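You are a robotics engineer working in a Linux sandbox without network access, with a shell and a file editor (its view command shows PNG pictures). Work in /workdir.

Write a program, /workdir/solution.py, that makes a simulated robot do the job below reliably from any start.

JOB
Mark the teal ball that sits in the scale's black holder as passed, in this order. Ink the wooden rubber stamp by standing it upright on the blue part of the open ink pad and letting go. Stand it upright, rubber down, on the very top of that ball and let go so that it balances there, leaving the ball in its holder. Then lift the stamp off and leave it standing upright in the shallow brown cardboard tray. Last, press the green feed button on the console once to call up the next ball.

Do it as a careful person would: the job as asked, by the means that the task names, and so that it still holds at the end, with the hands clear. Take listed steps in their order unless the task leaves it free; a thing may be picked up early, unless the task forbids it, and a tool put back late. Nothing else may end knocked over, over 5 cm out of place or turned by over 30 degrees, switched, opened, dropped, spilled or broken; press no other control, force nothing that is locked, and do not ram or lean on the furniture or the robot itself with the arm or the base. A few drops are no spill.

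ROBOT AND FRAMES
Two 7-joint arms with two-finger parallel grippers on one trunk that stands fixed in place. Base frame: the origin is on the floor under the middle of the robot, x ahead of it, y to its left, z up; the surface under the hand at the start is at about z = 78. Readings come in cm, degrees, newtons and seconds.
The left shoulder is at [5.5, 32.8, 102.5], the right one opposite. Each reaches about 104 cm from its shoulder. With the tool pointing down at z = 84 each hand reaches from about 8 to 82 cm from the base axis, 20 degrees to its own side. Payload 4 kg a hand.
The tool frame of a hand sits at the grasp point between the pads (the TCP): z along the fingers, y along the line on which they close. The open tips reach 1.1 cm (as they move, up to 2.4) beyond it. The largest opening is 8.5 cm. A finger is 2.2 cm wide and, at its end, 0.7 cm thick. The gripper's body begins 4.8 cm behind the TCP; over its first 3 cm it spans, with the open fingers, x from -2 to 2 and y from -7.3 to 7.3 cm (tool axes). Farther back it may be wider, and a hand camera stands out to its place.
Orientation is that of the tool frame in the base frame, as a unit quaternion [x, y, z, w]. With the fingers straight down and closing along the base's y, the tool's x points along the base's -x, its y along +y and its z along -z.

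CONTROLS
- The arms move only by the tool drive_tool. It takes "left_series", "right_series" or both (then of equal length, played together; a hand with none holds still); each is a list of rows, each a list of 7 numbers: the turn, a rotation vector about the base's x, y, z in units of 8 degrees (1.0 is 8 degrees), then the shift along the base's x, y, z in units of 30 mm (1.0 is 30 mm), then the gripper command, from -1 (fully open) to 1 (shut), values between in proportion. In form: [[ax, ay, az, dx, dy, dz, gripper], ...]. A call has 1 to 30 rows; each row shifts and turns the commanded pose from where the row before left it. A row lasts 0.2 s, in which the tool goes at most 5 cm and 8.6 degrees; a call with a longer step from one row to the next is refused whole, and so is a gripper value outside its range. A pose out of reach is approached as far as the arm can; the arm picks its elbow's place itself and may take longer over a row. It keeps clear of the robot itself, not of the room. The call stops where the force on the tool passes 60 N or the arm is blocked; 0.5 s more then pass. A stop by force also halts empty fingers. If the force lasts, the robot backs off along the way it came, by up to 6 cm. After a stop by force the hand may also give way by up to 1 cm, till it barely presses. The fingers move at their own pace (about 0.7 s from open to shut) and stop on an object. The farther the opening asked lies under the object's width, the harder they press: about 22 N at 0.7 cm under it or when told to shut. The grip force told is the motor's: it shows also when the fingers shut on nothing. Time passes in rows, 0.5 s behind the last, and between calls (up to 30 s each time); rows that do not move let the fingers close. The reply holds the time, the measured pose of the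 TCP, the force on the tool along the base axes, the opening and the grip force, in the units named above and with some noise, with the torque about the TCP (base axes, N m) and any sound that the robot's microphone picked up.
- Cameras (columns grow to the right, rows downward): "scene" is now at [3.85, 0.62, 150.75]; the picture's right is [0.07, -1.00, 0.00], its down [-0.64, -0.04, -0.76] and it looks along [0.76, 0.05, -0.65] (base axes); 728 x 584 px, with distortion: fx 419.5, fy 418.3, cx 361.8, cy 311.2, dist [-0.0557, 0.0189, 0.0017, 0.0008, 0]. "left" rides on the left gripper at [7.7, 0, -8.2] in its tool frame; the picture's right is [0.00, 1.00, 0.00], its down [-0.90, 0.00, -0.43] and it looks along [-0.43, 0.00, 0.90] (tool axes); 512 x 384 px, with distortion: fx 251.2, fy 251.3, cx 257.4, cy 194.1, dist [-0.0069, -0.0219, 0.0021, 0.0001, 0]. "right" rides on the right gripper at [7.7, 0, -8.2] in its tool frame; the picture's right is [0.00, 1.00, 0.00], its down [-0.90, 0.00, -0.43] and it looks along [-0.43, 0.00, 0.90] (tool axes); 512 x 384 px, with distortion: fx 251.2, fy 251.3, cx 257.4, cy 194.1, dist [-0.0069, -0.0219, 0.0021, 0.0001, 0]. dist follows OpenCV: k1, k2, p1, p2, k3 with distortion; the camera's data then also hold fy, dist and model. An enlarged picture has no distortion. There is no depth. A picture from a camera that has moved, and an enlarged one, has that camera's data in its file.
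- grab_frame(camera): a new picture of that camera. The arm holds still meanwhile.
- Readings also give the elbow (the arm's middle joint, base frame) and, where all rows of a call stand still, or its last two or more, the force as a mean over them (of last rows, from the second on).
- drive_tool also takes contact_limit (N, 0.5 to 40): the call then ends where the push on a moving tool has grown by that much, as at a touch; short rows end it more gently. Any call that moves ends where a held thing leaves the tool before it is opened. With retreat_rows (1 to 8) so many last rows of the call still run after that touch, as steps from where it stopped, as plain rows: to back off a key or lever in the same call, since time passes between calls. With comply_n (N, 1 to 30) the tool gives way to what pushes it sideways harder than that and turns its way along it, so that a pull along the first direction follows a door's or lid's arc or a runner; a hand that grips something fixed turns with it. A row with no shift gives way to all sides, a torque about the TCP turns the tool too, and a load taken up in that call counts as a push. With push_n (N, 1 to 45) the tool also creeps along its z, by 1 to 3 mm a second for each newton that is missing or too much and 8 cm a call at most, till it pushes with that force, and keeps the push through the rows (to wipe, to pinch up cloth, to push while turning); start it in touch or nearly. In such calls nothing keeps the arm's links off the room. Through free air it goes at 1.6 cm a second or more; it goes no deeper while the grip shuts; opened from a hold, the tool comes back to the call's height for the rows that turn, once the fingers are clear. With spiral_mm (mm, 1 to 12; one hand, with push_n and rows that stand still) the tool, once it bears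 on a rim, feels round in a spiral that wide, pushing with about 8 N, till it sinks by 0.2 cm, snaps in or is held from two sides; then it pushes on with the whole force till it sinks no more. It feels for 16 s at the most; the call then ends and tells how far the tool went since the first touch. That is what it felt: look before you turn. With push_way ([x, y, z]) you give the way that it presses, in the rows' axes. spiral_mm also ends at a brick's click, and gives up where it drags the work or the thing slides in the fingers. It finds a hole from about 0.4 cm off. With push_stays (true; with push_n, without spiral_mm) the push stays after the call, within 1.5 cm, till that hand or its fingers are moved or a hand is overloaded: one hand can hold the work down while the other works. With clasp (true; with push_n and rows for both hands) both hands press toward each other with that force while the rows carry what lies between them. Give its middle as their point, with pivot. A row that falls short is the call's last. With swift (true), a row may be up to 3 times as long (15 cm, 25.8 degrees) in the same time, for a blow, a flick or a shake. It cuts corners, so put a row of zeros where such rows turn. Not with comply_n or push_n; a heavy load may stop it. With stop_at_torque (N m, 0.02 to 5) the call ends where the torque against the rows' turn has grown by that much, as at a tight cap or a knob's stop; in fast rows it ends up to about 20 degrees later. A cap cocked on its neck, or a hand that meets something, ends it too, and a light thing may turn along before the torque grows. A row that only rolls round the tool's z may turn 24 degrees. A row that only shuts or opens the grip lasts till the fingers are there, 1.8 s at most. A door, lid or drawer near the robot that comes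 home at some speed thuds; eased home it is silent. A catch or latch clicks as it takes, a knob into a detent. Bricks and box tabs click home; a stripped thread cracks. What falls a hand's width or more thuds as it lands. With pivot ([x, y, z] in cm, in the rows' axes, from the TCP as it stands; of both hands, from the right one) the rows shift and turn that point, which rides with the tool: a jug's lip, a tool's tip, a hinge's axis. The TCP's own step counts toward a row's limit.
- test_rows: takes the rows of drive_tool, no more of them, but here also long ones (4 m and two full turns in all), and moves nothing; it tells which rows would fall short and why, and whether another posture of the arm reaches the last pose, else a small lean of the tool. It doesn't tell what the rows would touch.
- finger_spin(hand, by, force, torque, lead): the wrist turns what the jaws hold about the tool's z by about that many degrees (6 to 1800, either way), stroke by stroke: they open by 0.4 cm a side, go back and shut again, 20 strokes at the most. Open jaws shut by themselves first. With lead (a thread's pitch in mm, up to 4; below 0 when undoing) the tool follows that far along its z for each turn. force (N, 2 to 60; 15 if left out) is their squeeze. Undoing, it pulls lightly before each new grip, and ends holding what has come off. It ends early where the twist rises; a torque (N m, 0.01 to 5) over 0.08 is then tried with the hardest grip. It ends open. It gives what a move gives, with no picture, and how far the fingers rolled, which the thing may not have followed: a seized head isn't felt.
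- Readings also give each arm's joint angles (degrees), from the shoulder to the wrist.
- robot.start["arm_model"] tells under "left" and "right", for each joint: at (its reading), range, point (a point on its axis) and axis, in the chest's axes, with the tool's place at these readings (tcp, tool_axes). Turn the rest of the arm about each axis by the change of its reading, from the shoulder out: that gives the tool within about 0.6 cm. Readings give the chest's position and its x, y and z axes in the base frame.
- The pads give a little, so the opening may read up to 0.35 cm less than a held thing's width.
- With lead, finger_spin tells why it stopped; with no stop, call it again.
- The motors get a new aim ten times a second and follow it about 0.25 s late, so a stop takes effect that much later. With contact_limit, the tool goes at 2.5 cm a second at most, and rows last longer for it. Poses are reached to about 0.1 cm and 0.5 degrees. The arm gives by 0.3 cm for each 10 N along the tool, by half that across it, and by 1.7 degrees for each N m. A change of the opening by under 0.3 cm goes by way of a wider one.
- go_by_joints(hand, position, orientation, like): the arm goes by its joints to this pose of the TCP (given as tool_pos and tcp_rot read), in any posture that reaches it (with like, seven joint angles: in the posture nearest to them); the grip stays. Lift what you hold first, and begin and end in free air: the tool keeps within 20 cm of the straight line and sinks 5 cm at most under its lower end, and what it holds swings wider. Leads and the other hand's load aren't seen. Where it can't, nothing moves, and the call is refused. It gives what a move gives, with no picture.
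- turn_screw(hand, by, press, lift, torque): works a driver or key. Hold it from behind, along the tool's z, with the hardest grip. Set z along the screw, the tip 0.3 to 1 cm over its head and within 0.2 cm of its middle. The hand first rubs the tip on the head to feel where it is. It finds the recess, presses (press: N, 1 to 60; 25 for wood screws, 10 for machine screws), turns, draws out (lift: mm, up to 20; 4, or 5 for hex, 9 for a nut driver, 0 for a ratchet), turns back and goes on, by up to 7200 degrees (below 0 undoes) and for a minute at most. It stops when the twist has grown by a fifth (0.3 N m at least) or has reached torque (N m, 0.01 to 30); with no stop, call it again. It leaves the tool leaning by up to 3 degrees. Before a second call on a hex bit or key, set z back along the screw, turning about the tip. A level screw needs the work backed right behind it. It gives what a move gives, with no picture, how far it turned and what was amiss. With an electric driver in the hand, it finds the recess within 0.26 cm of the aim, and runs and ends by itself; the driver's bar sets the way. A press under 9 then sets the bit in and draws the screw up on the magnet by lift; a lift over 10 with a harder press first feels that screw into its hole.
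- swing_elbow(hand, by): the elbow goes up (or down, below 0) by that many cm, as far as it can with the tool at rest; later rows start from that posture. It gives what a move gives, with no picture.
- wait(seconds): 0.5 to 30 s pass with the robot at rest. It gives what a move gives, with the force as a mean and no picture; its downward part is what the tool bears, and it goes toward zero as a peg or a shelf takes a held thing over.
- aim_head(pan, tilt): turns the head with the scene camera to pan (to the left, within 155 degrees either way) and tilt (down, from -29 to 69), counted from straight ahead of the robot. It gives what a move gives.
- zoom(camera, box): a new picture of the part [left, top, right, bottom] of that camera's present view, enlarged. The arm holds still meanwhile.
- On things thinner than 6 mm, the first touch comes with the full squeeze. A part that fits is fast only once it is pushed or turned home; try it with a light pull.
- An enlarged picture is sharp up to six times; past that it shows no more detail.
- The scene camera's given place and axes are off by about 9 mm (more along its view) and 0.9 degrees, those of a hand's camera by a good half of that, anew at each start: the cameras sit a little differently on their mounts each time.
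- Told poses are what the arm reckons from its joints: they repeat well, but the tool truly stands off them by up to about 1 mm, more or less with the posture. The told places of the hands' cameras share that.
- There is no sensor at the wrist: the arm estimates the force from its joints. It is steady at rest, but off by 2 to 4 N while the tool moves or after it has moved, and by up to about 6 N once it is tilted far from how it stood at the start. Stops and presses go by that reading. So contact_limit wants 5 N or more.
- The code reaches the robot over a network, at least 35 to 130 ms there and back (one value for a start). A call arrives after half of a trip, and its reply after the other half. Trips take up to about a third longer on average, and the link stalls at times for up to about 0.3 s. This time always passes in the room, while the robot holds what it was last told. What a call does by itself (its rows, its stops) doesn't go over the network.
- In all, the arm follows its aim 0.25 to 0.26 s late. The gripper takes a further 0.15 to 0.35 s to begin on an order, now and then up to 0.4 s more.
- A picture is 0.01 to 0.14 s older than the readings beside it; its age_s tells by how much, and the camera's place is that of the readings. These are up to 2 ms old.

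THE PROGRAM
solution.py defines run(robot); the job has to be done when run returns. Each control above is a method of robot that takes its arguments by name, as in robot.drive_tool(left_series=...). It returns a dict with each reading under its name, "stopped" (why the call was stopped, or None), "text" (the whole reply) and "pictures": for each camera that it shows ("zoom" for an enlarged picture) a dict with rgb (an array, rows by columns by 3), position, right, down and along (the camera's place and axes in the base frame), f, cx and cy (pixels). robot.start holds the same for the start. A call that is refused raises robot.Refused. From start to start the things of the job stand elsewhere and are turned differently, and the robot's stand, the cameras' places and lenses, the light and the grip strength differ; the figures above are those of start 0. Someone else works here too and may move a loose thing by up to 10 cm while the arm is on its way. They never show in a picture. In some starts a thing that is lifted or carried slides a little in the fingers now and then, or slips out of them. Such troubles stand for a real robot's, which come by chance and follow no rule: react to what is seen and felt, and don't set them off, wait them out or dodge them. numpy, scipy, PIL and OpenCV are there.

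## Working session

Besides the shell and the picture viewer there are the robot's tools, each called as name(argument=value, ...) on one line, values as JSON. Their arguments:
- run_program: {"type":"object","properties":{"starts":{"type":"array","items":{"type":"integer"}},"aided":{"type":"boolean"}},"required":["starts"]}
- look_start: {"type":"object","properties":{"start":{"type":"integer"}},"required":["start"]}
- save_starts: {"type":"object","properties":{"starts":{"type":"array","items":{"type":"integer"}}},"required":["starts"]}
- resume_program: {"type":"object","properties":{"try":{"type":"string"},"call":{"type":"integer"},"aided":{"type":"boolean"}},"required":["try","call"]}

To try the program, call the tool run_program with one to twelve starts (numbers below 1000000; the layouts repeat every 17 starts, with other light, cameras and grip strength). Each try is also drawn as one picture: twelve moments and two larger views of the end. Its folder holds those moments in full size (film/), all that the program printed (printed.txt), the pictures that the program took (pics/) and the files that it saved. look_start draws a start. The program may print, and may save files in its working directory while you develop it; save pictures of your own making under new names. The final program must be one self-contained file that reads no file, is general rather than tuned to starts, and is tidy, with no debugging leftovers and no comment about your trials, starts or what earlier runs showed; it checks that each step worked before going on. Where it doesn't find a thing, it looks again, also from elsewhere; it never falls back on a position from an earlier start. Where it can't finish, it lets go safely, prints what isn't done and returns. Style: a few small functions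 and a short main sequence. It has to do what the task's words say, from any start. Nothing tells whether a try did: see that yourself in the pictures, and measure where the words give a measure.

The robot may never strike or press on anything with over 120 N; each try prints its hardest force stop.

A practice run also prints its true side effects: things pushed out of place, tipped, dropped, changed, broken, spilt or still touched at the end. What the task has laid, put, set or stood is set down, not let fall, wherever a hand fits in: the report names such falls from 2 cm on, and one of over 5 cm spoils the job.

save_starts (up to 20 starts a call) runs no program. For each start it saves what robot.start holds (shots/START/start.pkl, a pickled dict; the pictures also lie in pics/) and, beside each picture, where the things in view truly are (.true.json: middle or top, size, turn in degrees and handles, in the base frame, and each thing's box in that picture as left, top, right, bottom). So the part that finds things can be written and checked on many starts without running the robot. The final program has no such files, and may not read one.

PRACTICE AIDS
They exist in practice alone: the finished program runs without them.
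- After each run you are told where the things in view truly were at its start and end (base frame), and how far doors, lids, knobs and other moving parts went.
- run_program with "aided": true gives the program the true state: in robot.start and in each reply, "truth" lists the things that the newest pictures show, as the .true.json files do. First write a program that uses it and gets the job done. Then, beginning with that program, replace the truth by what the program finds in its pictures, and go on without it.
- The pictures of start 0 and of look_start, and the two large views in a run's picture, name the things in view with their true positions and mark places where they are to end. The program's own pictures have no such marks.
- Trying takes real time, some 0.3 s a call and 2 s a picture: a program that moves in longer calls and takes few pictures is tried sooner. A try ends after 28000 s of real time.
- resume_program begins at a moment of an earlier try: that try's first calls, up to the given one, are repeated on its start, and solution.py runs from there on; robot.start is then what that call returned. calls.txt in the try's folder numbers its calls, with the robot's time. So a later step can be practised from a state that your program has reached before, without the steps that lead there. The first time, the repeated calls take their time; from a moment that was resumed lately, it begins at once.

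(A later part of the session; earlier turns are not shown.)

View /workdir/dev/m0.png

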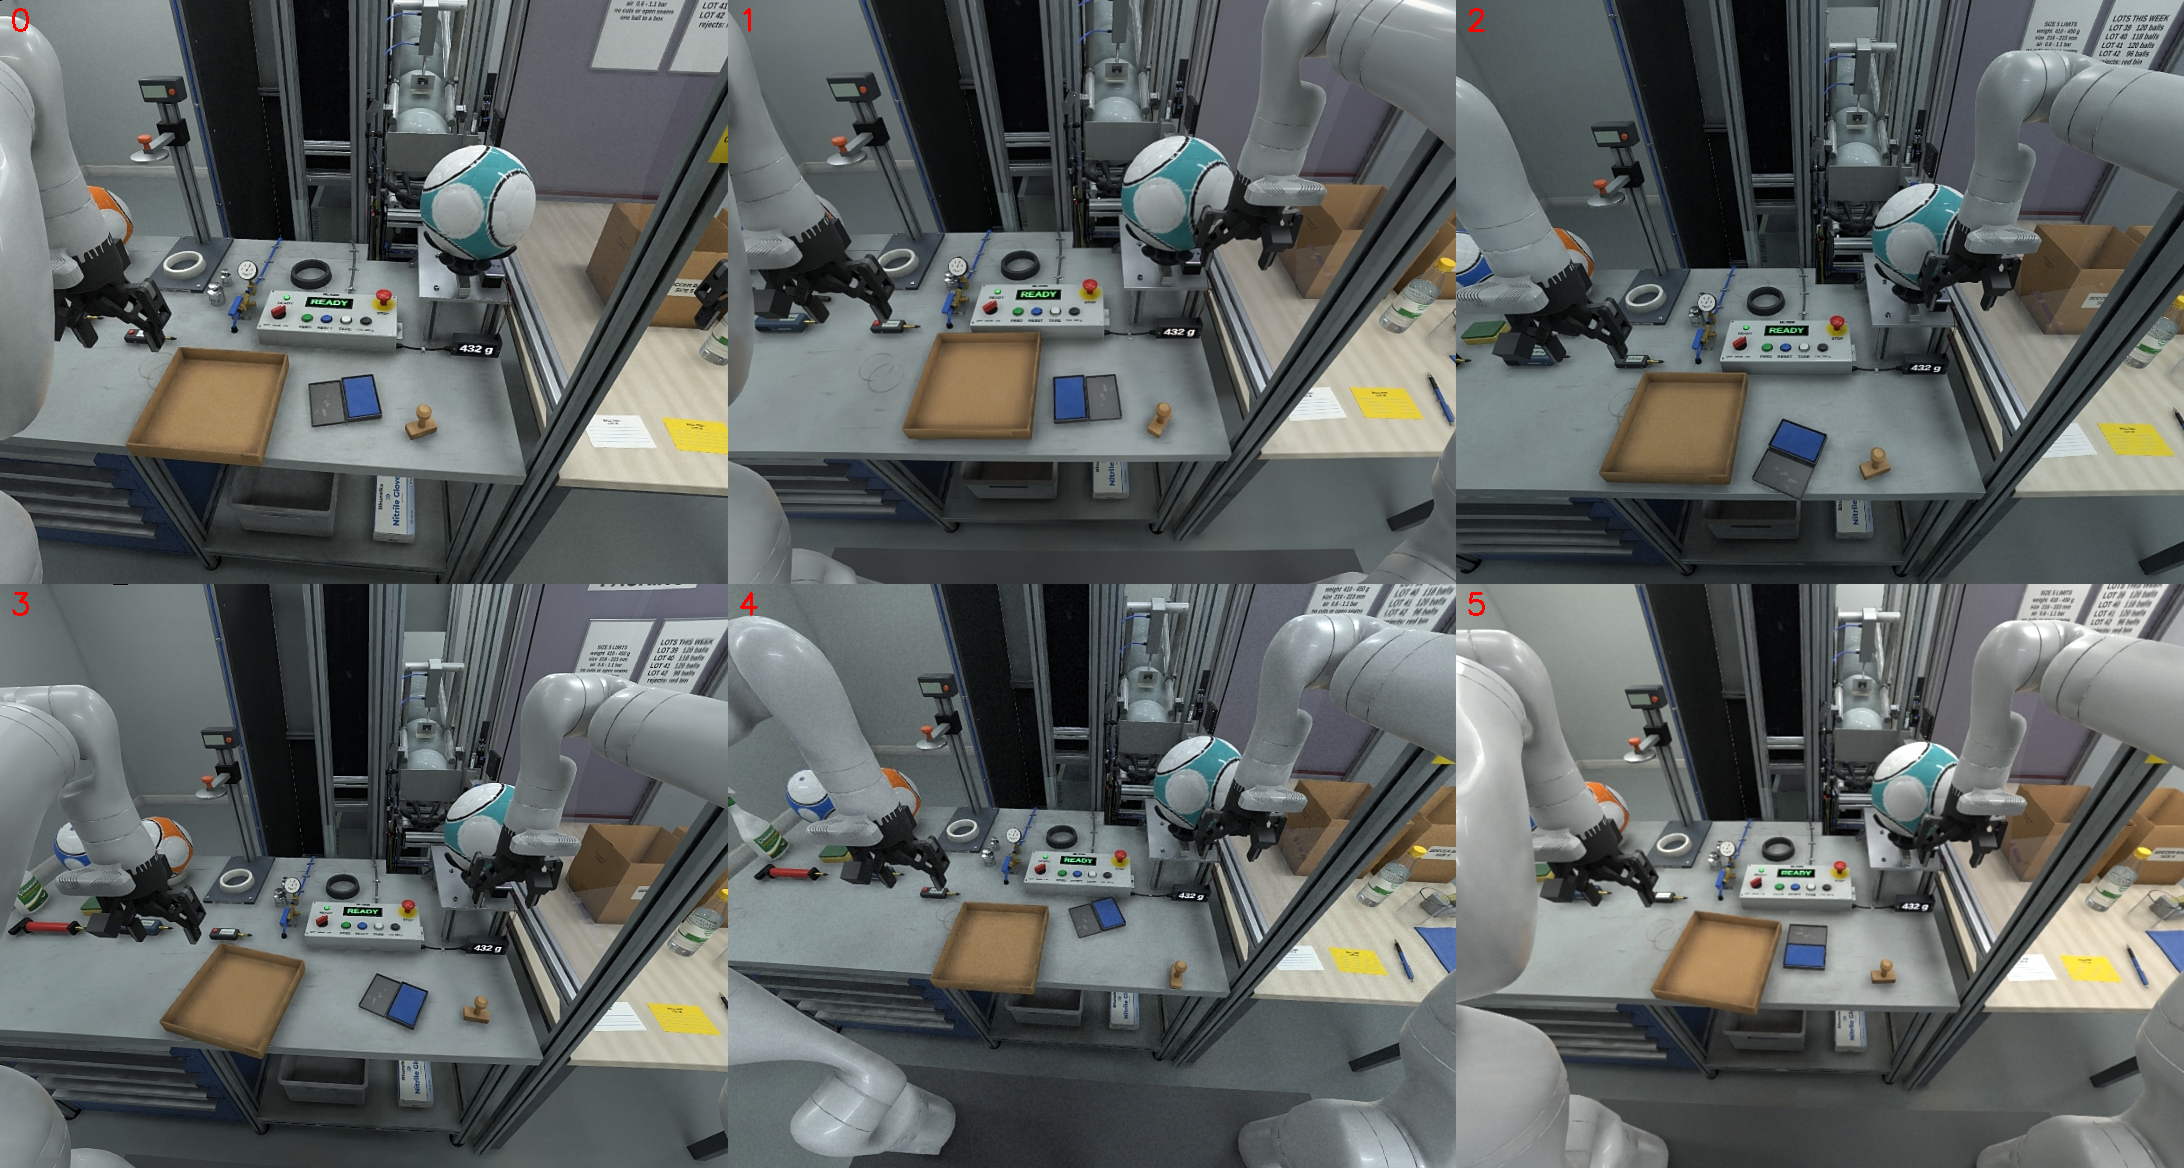

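View /workdir/dev/m1.png

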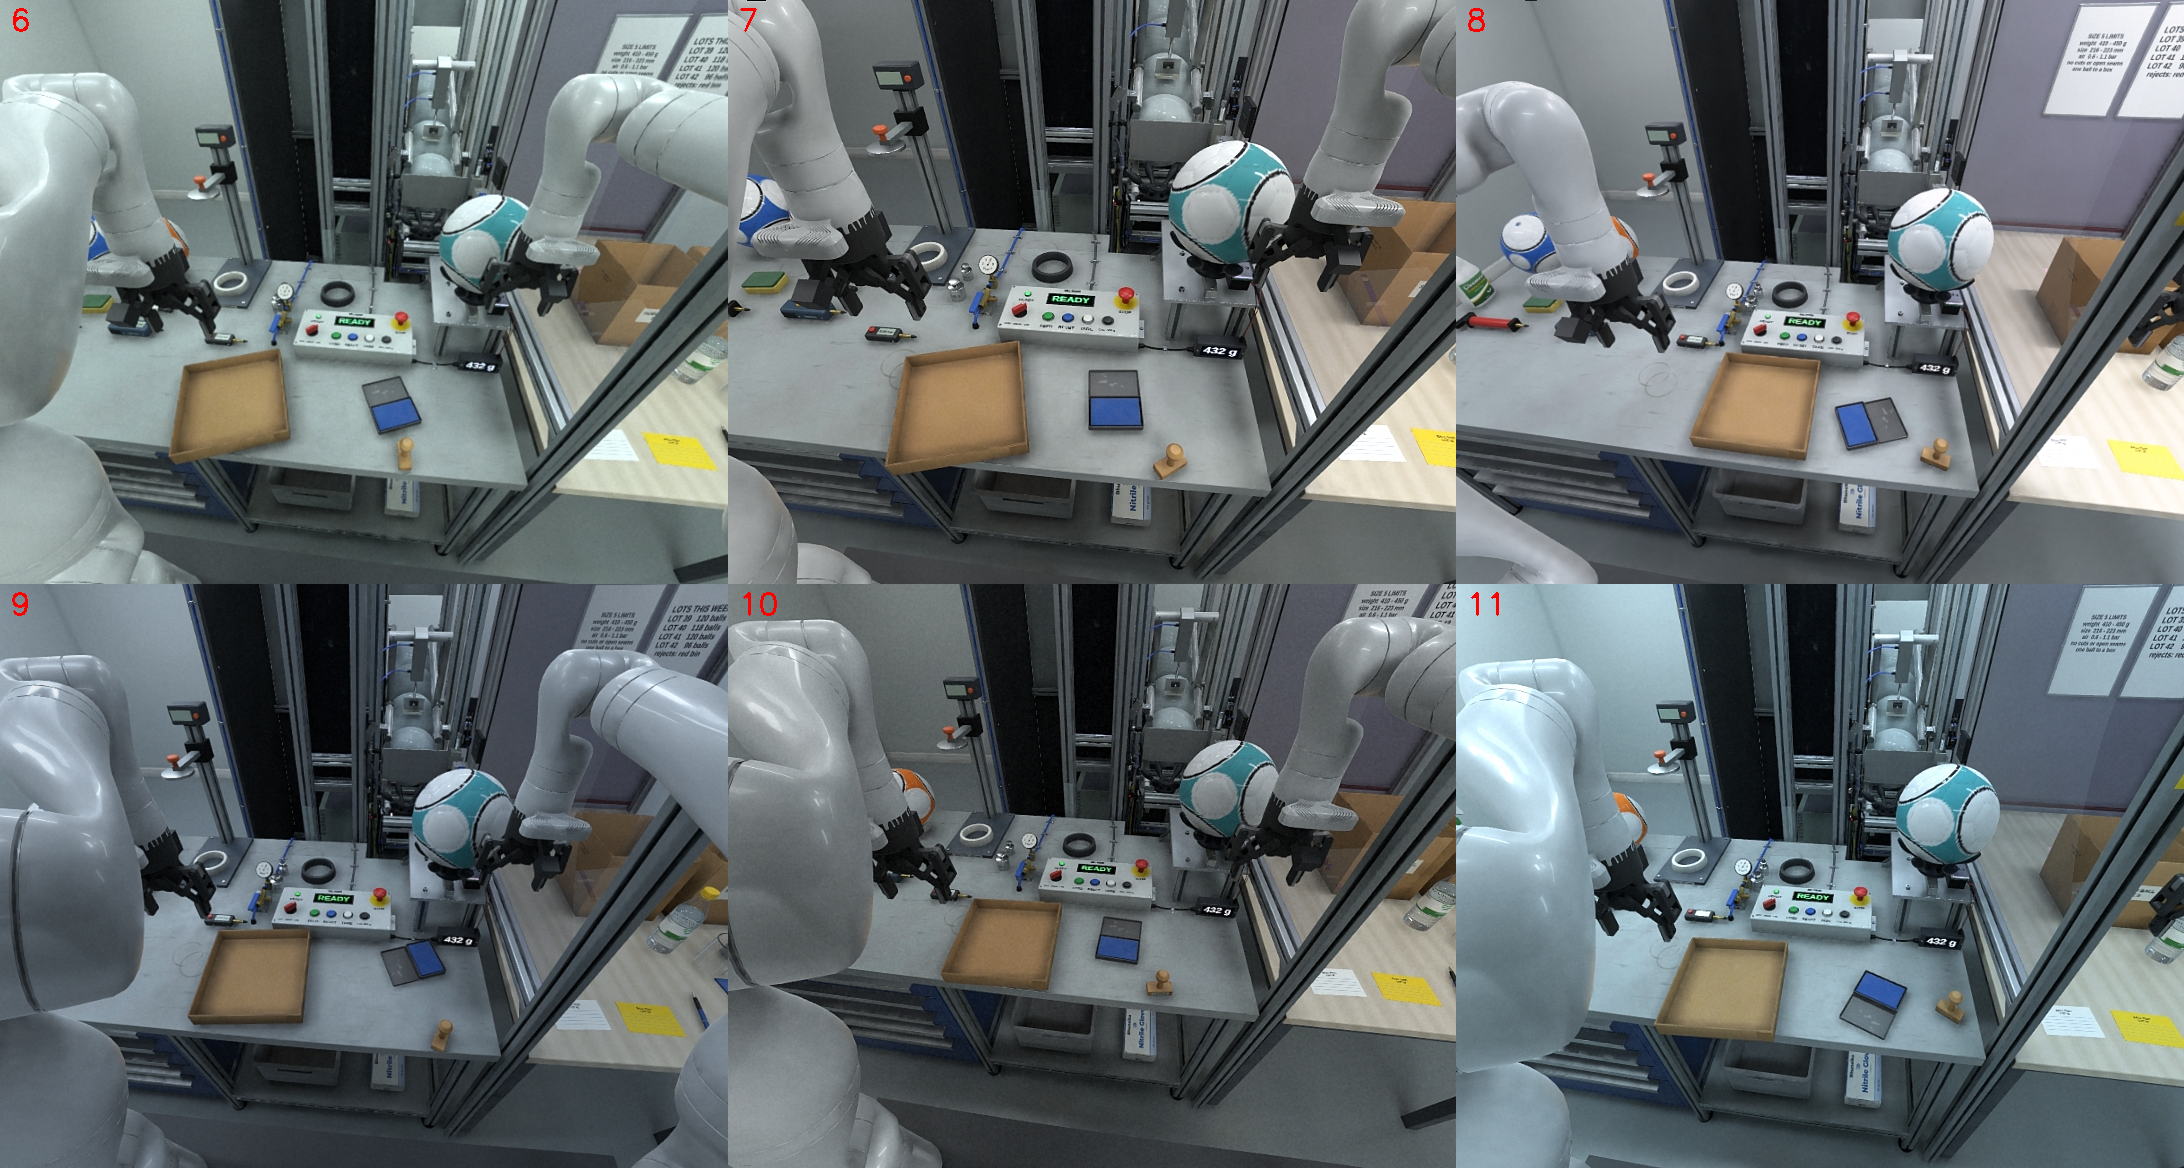

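View /workdir/dev/m2.png

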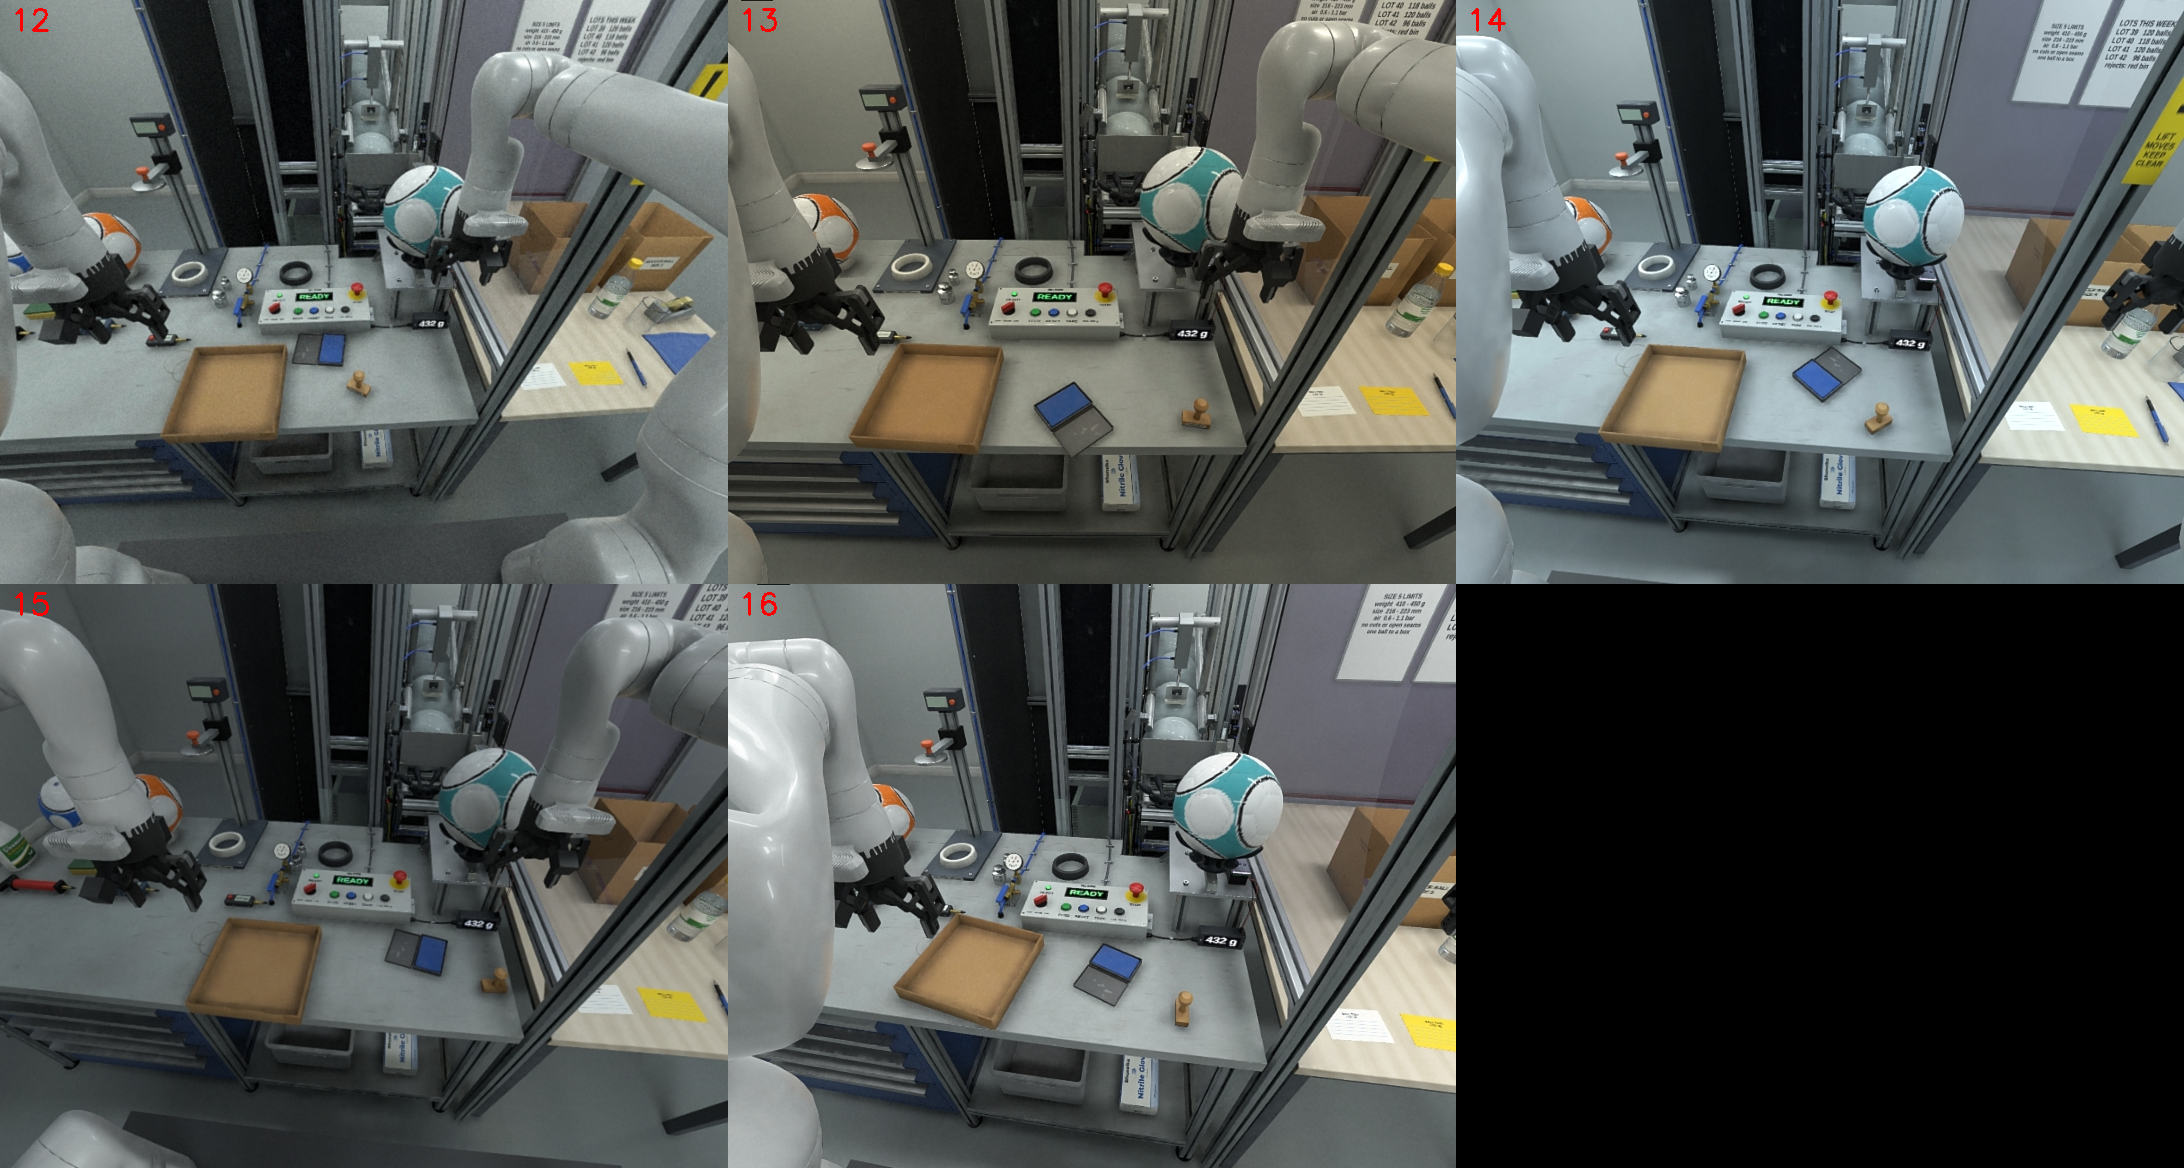

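View /workdir/dev/mr.png

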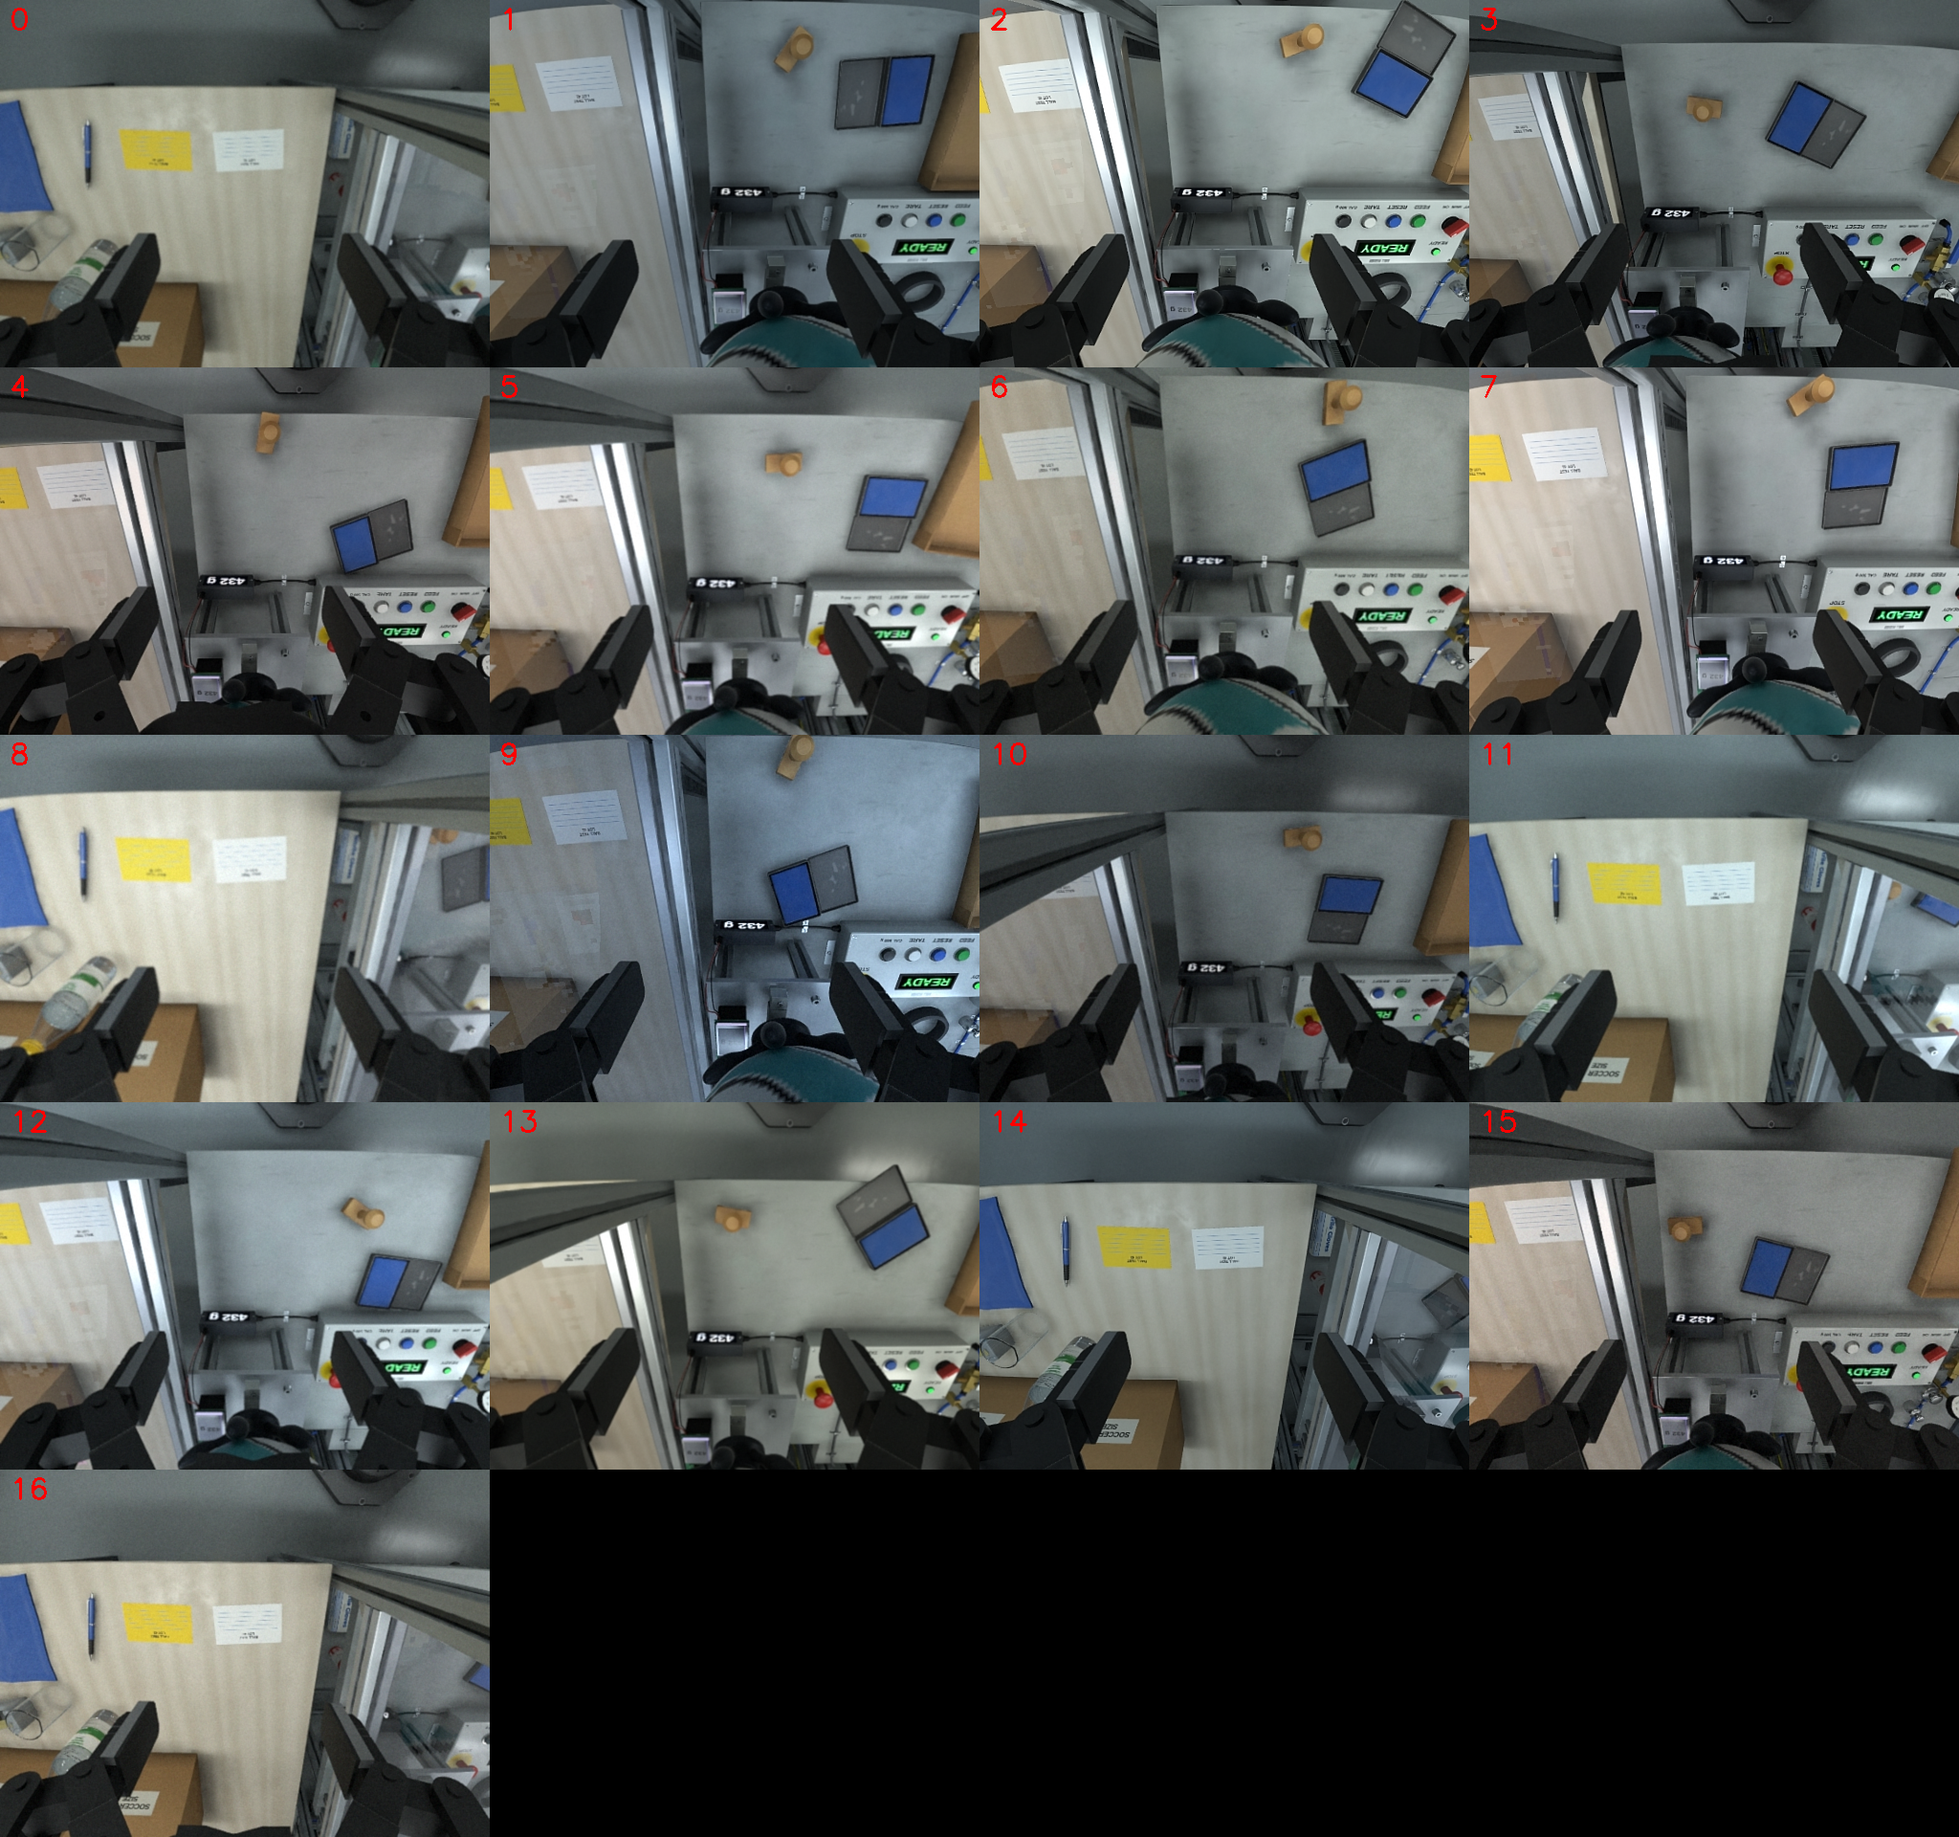

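```bash
cd /workdir; python3 -c "
import pickle
for s in range(17):
    d=pickle.load(open(f'shots/{s}/start.pkl','rb'))
    print(s,d['left_joint angles'],d['left_elbow'],'|',d['right_joint angles'],d['right_elbow'], [(round(p['f']),p['rgb'].shape[:2]) for p in d['pictures'].values()])
    p=d['pictures']['left'];print('     ',p['position'],p['along'],p['cx'],p['cy'],p['dist'])
"
```

```text
0 [-109.4, -21.5, -76.8, 89.8, -21.0, 94.9, -148.2] [10.3, 17.61, 141.41] | [11.5, 21.2, 50.9, 71.5, -16.3, 94.6, -143.9] [21.5, -30.62, 141.47] [(420, (584, 728)), (251, (384, 512)), (251, (384, 512))]
      [ 29.74  33.42 121.08] [ 4.309e-01  2.000e-04 -9.024e-01] 257.4 194.1 [-0.0069 -0.0219  0.0021  0.0001  0.    ]
1 [-109.6, -21.8, -76.5, 89.8, -21.3, 95.1, -147.9] [10.49, 17.41, 141.29] | [30.0, 17.4, 24.5, 71.5, -7.1, 92.6, 173.1] [17.39, -27.09, 142.62] [(359, (584, 728)), (251, (384, 512)), (251, (384, 512))]
      [ 29.61  33.45 121.09] [ 0.4321  0.0012 -0.9018] 257.4 194.1 [-0.0069 -0.0219  0.0021  0.0001  0.    ]
2 [-65.7, 32.3, -107.6, 89.8, 31.1, 99.6, 140.6] [13.79, 53.6, 138.4] | [-0.9, 18.5, -21.8, 70.2, 6.8, 92.5, 160.5] [19.21, -33.81, 142.4] [(358, (584, 728)), (251, (384, 512)), (251, (384, 512))]
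      [ 29.78  33.47 121.08] [ 0.429   0.002  -0.9033] 257.4 194.1 [-0.0069 -0.0219  0.0021  0.0001  0.    ]
3 [-106.6, -14.7, -83.2, 89.8, -14.9, 92.1, -156.9] [8.19, 21.9, 143.0] | [-1.0, 18.5, -21.8, 70.2, 6.8, 92.4, 160.5] [19.09, -33.8, 142.5] [(334, (584, 728)), (251, (384, 512)), (251, (384, 512))]
      [ 29.74  33.46 121.11] [ 0.4293 -0.0039 -0.9031] 257.4 194.1 [-0.0069 -0.0219  0.0021  0.0001  0.    ]
4 [111.9, -36.5, 64.2, 92.8, 33.3, 102.7, 135.3] [16.01, 55.52, 136.6] | [-1.0, 18.5, -21.8, 70.2, 6.8, 92.5, 160.4] [19.09, -33.81, 142.5] [(307, (584, 728)), (251, (384, 512)), (251, (384, 512))]
      [ 29.68  33.65 121.09] [ 4.294e-01 -7.000e-04 -9.031e-01] 257.4 194.1 [-0.0069 -0.0219  0.0021  0.0001  0.    ]
5 [-108.3, -19.6, -78.3, 89.9, -19.3, 94.0, -150.5] [9.6, 18.72, 141.91] | [-1.0, 18.5, -21.8, 70.2, 6.8, 92.5, 160.5] [19.09, -33.8, 142.39] [(323, (584, 728)), (251, (384, 512)), (251, (384, 512))]
      [ 29.56  33.41 121.06] [ 0.4313 -0.003  -0.9022] 257.4 194.1 [-0.0069 -0.0219  0.0021  0.0001  0.    ]
6 [82.6, 17.8, 109.7, 93.0, -16.8, 93.0, -153.0] [9.09, 19.8, 142.41] | [-1.0, 18.5, -21.7, 70.2, 6.8, 92.5, 160.5] [19.09, -33.82, 142.5] [(329, (584, 728)), (251, (384, 512)), (251, (384, 512))]
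      [ 29.82  33.51 121.04] [ 0.4306  0.0013 -0.9026] 257.4 194.1 [-0.0069 -0.0219  0.0021  0.0001  0.    ]
7 [-107.3, -16.7, -81.3, 89.8, -16.5, 92.7, -154.3] [8.81, 20.49, 142.59] | [30.0, 17.3, 24.5, 71.5, -7.1, 92.5, 173.1] [17.4, -27.1, 142.6] [(386, (584, 728)), (251, (384, 512)), (251, (384, 512))]
      [ 29.66  33.7  121.1 ] [ 4.293e-01 -7.000e-04 -9.031e-01] 257.4 194.1 [-0.0069 -0.0219  0.0021  0.0001  0.    ]
8 [106.9, -30.7, 68.3, 92.8, 28.6, 98.4, 142.9] [12.99, 52.81, 139.0] | [11.5, 21.1, 50.9, 71.4, -16.4, 94.6, -144.0] [21.5, -30.59, 141.49] [(358, (584, 728)), (251, (384, 512)), (251, (384, 512))]
      [ 29.59  33.45 121.06] [ 0.4302 -0.0016 -0.9028] 257.4 194.1 [-0.0069 -0.0219  0.0021  0.0001  0.    ]
9 [-109.6, -21.7, -76.5, 89.8, -21.3, 95.1, -147.9] [10.5, 17.39, 141.31] | [30.0, 17.4, 24.5, 71.5, -7.1, 92.5, 173.1] [17.39, -27.09, 142.61] [(334, (584, 728)), (251, (384, 512)), (251, (384, 512))]
      [ 29.56  33.6  121.09] [ 0.4319 -0.0011 -0.902 ] 257.4 194.1 [-0.0069 -0.0219  0.0021  0.0001  0.    ]
10 [-109.4, -21.5, -76.8, 89.9, -21.0, 94.9, -148.2] [10.38, 17.58, 141.4] | [-1.0, 18.5, -21.8, 70.2, 6.8, 92.4, 160.5] [19.09, -33.79, 142.51] [(338, (584, 728)), (251, (384, 512)), (251, (384, 512))]
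      [ 29.77  33.5  121.07] [ 4.318e-01  2.000e-04 -9.020e-01] 257.4 194.1 [-0.0069 -0.0219  0.0021  0.0001  0.    ]
11 [-109.4, -21.5, -76.8, 89.8, -21.0, 94.9, -148.2] [10.29, 17.6, 141.42] | [11.5, 21.1, 50.9, 71.5, -16.3, 94.6, -143.9] [21.51, -30.6, 141.51] [(360, (584, 728)), (251, (384, 512)), (251, (384, 512))]
      [ 29.53  33.47 121.05] [ 0.4309 -0.0013 -0.9024] 257.4 194.1 [-0.0069 -0.0219  0.0021  0.0001  0.    ]
12 [-108.5, -19.7, -78.2, 89.9, -19.4, 94.0, -150.5] [9.7, 18.7, 141.89] | [-1.0, 18.5, -21.7, 70.2, 6.7, 92.4, 160.5] [19.09, -33.79, 142.49] [(315, (584, 728)), (251, (384, 512)), (251, (384, 512))]
      [ 29.7   33.42 121.08] [ 0.432   0.     -0.9019] 257.4 194.1 [-0.0069 -0.0219  0.0021  0.0001  0.    ]
13 [-109.4, -21.5, -76.8, 89.9, -21.0, 94.9, -148.2] [10.3, 17.59, 141.37] | [-0.8, 18.5, -21.7, 70.1, 6.8, 92.6, 160.6] [19.1, -33.77, 142.4] [(385, (584, 728)), (251, (384, 512)), (251, (384, 512))]
      [ 29.78  33.65 121.06] [ 0.4317  0.003  -0.9021] 257.4 194.1 [-0.0069 -0.0219  0.0021  0.0001  0.    ]
14 [-109.4, -21.5, -76.7, 89.8, -21.0, 94.9, -148.3] [10.4, 17.6, 141.41] | [11.5, 21.2, 50.9, 71.5, -16.3, 94.6, -144.0] [21.51, -30.6, 141.51] [(358, (584, 728)), (251, (384, 512)), (251, (384, 512))]
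      [ 29.61  33.58 121.07] [ 4.303e-01 -5.000e-04 -9.027e-01] 257.4 194.1 [-0.0069 -0.0219  0.0021  0.0001  0.    ]
15 [-71.9, 22.1, -98.8, 89.8, 21.9, 93.6, 153.8] [9.5, 47.92, 141.7] | [-11.8, 21.3, -40.0, 69.8, 13.6, 93.5, 154.6] [20.51, -36.73, 141.8] [(336, (584, 728)), (251, (384, 512)), (251, (384, 512))]
      [ 29.76  33.45 121.06] [ 0.4302  0.0018 -0.9027] 257.4 194.1 [-0.0069 -0.0219  0.0021  0.0001  0.    ]
16 [-109.4, -21.5, -76.7, 89.8, -21.0, 94.9, -148.2] [10.29, 17.6, 141.4] | [11.5, 21.1, 50.9, 71.4, -16.3, 94.6, -143.9] [21.5, -30.59, 141.49] [(375, (584, 728)), (251, (384, 512)), (251, (384, 512))]
      [ 29.77  33.44 120.63] [ 0.4322  0.001  -0.9018] 257.4 194.1 [-0.0069 -0.0219  0.0021  0.0001  0.    ]
```

```bash
cd /workdir; cat > solution.py <<'E'
import numpy as np, pickle
def proj(p,X):
    d=np.array(X)-p['position']
    return np.array([p['cx']+p['f']*(d@p['right'])/(d@p['along']),p['cy']+p['f']*(d@p['down'])/(d@p['along'])])
def run(robot):
    s=robot.start
    print([k for k in dir(robot) if not k.startswith('_')])
    sc=s['pictures']['scene']
    T={t['name']:t for t in s['truth']} if isinstance(s['truth'],list) else s['truth']
    print(s['truth'])
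    out=[]
    for X,h in (([50.4,-8.3,81.7],45),([79.8,-16.9,113],80),([75.8,18.5,84],60)):
        u=proj(sc,X)
        r=robot.zoom(camera='scene',box=[int(u[0]-h),int(u[1]-h),int(u[0]+h),int(u[1]+h)])
        print(r['text']); print({k:(v if k!='rgb' else v.shape) for k,v in r['pictures']['zoom'].items()})
    for pan,tilt in ((-30,40),(-30,0),(0,0),(-70,30),(40,20),(0,69)):
        r=robot.aim_head(pan=pan,tilt=tilt)
        print(r['text'],r['pictures'].keys())
        if 'scene' not in r['pictures']: r=robot.grab_frame(camera='scene')
    r=robot.drive_tool(left_series=[[0,0,0,0,0,0.2,-1]])
    print(r['text'],r.keys(),r['pictures'].keys())
    r=robot.test_rows(left_series=[[0,-10,0,0,0,0,-1],[0,0,-4,14,-18,5,-1]])
    print(r)
E
```

```text
(no output)
```

run_program(starts=[0], aided=true)

```text
start 0: the program ran to its end; ended at 13 s after 17 calls; force stops 0; side effects: none; picture: runs/002_start0/film.png
truly, at the start (base frame, cm): rubber stamp middle [50.4, -8.3, 81.7], turned 115.0 degrees; ink pad top [57.1, 4.2, 79.4], turned 13.0 degrees; soccer ball middle [79.8, -16.9, 113.0], turned -90.0 degrees; box lid top [52.9, 34.0, 78.4], turned -90.0 degrees; feed button middle [75.8, 18.5, 83.9], slid to -0.0 (shut 0.0, open 0.4); index card middle [53.0, -48.0, 78.1], turned -87.0 degrees; box lid middle [52.9, 34.0, 80.0], turned -90.0 degrees; index card middle [53.0, -65.0, 78.1], turned -92.0 degrees
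truly, at the end (base frame, cm): rubber stamp middle [50.4, -8.3, 81.7], turned 115.0 degrees; ink pad top [57.1, 4.2, 79.4], turned 13.0 degrees; box lid top [52.9, 34.0, 78.4], turned -90.0 degrees; feed button middle [75.8, 18.5, 83.9], slid to -0.0 (shut 0.0, open 0.4); index card middle [53.0, -48.0, 78.1], turned -87.0 degrees; box lid middle [52.9, 34.0, 80.0], turned -90.0 degrees; index card middle [53.0, -65.0, 78.1], turned -92.0 degrees
truly, parts that move: feed button slides from 0 (shut) to 4 (open) mm: -0 at the start, -0 to -0 on the way, -0 at the end
: 13.2
left_tool_pos: [37.38, 33.5, 113.55]
left_tcp_rot: [0.001, 1.0, 0.0, 0.001]
left_wrist_force: [-0.8, 0.6, 0.7]
left_torque: [-0.14, -0.15, -0.01]
left_width: 8.52
left_grip_force: 0.1
left_joint angles: [-109.5, -21.4, -76.6, 88.8, -20.9, 95.9, -148.4]
left_elbow: [10.3, 17.68, 141.38]
right_tool_pos: [47.23, -48.56, 112.93]
right_tcp_rot: [0.0, 1.0, 0.0, 0.0]
right_wrist_force: [-0.2, 0.3, 1.0]
right_torque: [0.1, -0.09, 0.02]
right_width: 8.52
right_grip_force: 0.1
right_joint angles: [11.5, 21.2, 50.9, 71.5, -16.3, 94.6, -143.9]
right_elbow: [21.5, -30.62, 141.47]
left joints allow a turn about the tool's z of: [340.0, -60.0]
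chest position: [-0.0, -0.03, 102.5]
chest axes: [[1.0, 0.0, 0.0], [0.0, 1.0, 0.0], [0.0, 0.0, 1.0]]
head pan, tilt: [0.0, 68.8] dict_keys(['stopped', 'text', 'time', 'left_tool_pos', 'left_tcp_rot', 'left_wrist_force', 'left_torque', 'left_width', 'left_grip_force', 'left_joint angles', 'left_elbow', 'right_tool_pos', 'right_tcp_rot', 'right_wrist_force', 'right_torque', 'right_width', 'right_grip_force', 'right_joint angles', 'right_elbow', "left joints allow a turn about the tool's z of", 'chest position', 'chest axes', 'head pan, tilt', 'truth', 'pictures']) dict_keys([])
{'stopped': None, 'text': 'left hand would fall short: row 1, 2 (row 1: joint 4 at its end (1 is at the shoulder); short by 0.1 cm and 15.0 degrees; another posture of the arm reaches the last pose)', 'left hand would fall short': 'row 1, 2 (row 1: joint 4 at its end (1 is at the shoulder); short by 0.1 cm and 15.0 degrees; another posture of the arm reaches the last pose)', 'truth': [{'name': 'rubber stamp', 'centre': [50.4, -8.3, 81.7], 'size': [5.8, 3.0, 7.4], 'yaw': 115.0, 'tilt': 0, 'foot_top_z': [78.0, 85.4]}, {'name': 'ink pad', 'top': [57.1, 4.2, 79.4], 'size': [9.6, 5.8], 'yaw': 13.0}, {'name': 'box lid', 'top': [52.9, 34.0, 78.4], 'size': [24.6, 24.6], 'yaw': -90.0}, {'name': 'feed button', 'centre': [75.8, 18.5, 83.9], 'handles': [[75.8, 18.5, 84.3]], 'moves': 'slides', 'axis': [0.0, 0.0, -1.0], 'now': -0.0, 'shut_open': [0.0, 0.4]}, {'name': 'index card', 'centre': [53.0, -48.0, 78.1], 'size': [12.7, 7.6, 0.1], 'yaw': -87.0, 'tilt': 0, 'foot_top_z': [78.0, 78.1]}, {'name': 'box lid', 'centre': [52.9, 34.0, 80.0], 'size': [25.4, 25.4, 4.0], 'yaw': -90.0, 'tilt': 0, 'foot_top_z': [78.0, 82.0]}, {'name': 'index card', 'centre': [53.0, -65.0, 78.1], 'size': [12.7, 7.6, 0.1], 'yaw': -92.0, 'tilt':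 0, 'foot_top_z': [78.0, 78.1]}], 'pictures': {}}
```

```bash
cd /workdir; ls runs/002_start0 runs/002_start0/pics; head -c 2500 runs/002_start0/printed.txt | cut -c1-400; cat runs/002_start0/calls.txt; cat runs/002_start0/pics/*zoom*.json | head -c 1500
cat > dev/mont.py <<'E'
import sys,cv2,numpy as np
out=sys.argv[1];n=int(sys.argv[2]);w=int(sys.argv[3]);L=[]
for f in sys.argv[4:]:
    im=cv2.imread(f);im=cv2.resize(im,(w,int(im.shape[0]*w/im.shape[1])),interpolation=cv2.INTER_AREA if w<im.shape[1] else cv2.INTER_CUBIC)
    cv2.putText(im,'/'.join(f.split('/')[1::2])[-34:],(5,16),0,.5,(0,0,255),1);L.append(im)
h=max(i.shape[0] for i in L);L=[np.pad(i,((0,h-i.shape[0]),(0,0),(0,0))) for i in L]
while len(L)%n:L.append(L[0]*0)
cv2.imwrite(out,np.vstack([np.hstack(L[i:i+n]) for i in range(0,len(L),n)]))
E
python3 dev/mont.py dev/a.png 3 640 runs/002_start0/pics/*zoom*.png;  python3 dev/mont.py dev/b.png 3 660 $(ls runs/002_start0/pics/*scene*.png | tail -6)
```

```text
runs/002_start0:
calls.txt
film
film.png
pics
printed.txt
solution.py

runs/002_start0/pics:
000_left.json
000_left.png
000_right.json
000_right.png
000_scene.json
000_scene.png
001_zoom.json
001_zoom.png
002_zoom.json
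002_zoom.png
003_zoom.json
003_zoom.png
005_scene.json
005_scene.png
007_scene.json
007_scene.png
009_scene.json
009_scene.png
011_scene.json
011_scene.png
013_scene.json
013_scene.png
015_scene.json
015_scene.png
['Refused', 'start']
[{'name': 'rubber stamp', 'centre': [50.4, -8.3, 81.7], 'size': [5.8, 3.0, 7.4], 'yaw': 115.0, 'tilt': 0, 'foot_top_z': [78.0, 85.4]}, {'name': 'ink pad', 'top': [57.1, 4.2, 79.4], 'size': [9.6, 5.8], 'yaw': 13.0}, {'name': 'soccer ball', 'centre': [79.8, -16.9, 113.0], 'size': [22.0, 22.0, 22.0], 'yaw': -90.0, 'tilt': 0, 'foot_top_z': [102.0, 124.0]}, {'name': 'box lid', 'top': [52.9, 34.0, 78.4]
6.34 times; it has an f, cx and cy of its own
{'position': array([  3.85,   0.62, 150.75]), 'right': array([ 0.0654, -0.9979,  0.    ]), 'down': array([-0.644 , -0.0422, -0.7639]), 'along': array([ 0.7622,  0.05  , -0.6454]), 'f': 2658.5, 'cx': -33.4, 'cy': -488.7, 'age_s': 0.031, 'rgb': (581, 728, 3)}
3.53 times; it has an f, cx and cy of its own
{'position': array([  3.85,   0.62, 150.75]), 'right': array([ 0.0654, -0.9979,  0.    ]), 'down': array([-0.644 , -0.0422, -0.7639]), 'along': array([ 0.7622,  0.05  , -0.6454]), 'f': 1481.3, 'cx': -49.9, 'cy': 652.6, 'age_s': 0.024, 'rgb': (581, 728, 3)}
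4.80 times; it has an f, cx and cy of its own
{'position': array([  3.85,   0.62, 150.75]), 'right': array([ 0.0654, -0.9979,  0.    ]), 'down': array([-0.644 , -0.0422, -0.7639]), 'along': array([ 0.7622,  0.05  , -0.6454]), 'f': 2013.6, 'cx': 633.3, 'cy': 214.4, 'age_s': 0.027, 'rgb': (581, 728, 3)}
time: 2.0
left_tool_pos: [37.38, 33.48, 112.95]
left_tcp_rot: [0.001, 1.0, 0.0, 0.001]
left_wrist_force: [0.1, 0.4, -0.4]
left_torque: [-0.05, 0.03, 0.0]
left_width: 8.52
left_grip_force: 0.2
left_joint angles: [-109.4, -21.5, -76.8, 89.8, -21.0, 94.9, -148.2]
left_elbow: [10.3, 17.61, 141.41]
right_tool_pos: [47.23, -48.56, 112.93]
right_tcp_rot: [0.0, 1.0, 0.0, 0.0]
right_wrist_force: [-0.1, 0.2, 0.7]
right_torque: [0.05, -0.04, 0.03]
right_width: 8.52
right_grip_force: 0.1
right_joint angles: [11.5, 21.2, 50.9, 71.5, -16.3, 94.6, -143.9]
right_elbow: 
1 0.1 s zoom
2 0.2 s zoom
3 0.4 s zoom
4 2.0 s aim_head
5 2.1 s grab_frame
6 3.8 s aim_head
7 3.9 s grab_frame
8 5.4 s aim_head
9 5.7 s grab_frame
10 7.6 s aim_head
11 7.8 s grab_frame
12 10.2 s aim_head
13 10.4 s grab_frame
14 12.1 s aim_head
15 12.3 s grab_frame
16 13.2 s drive_tool
17 13.3 s test_rows
{"position": [3.85, 0.62, 150.75], "right": [0.0654, -0.9979, 0.0], "down": [-0.644, -0.0422, -0.7639], "along": [0.7622, 0.05, -0.6454], "f": 2658.5, "cx": -33.4, "cy": -488.7, "age_s": 0.031}{"position": [3.85, 0.62, 150.75], "right": [0.0654, -0.9979, 0.0], "down": [-0.644, -0.0422, -0.7639], "along": [0.7622, 0.05, -0.6454], "f": 1481.3, "cx": -49.9, "cy": 652.6, "age_s": 0.024}{"position": [3.85, 0.62, 150.75], "right": [0.0654, -0.9979, 0.0], "down": [-0.644, -0.0422, -0.7639], "along": [0.7622, 0.05, -0.6454], "f": 2013.6, "cx": 633.3, "cy": 214.4, "age_s": 0.027}
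```

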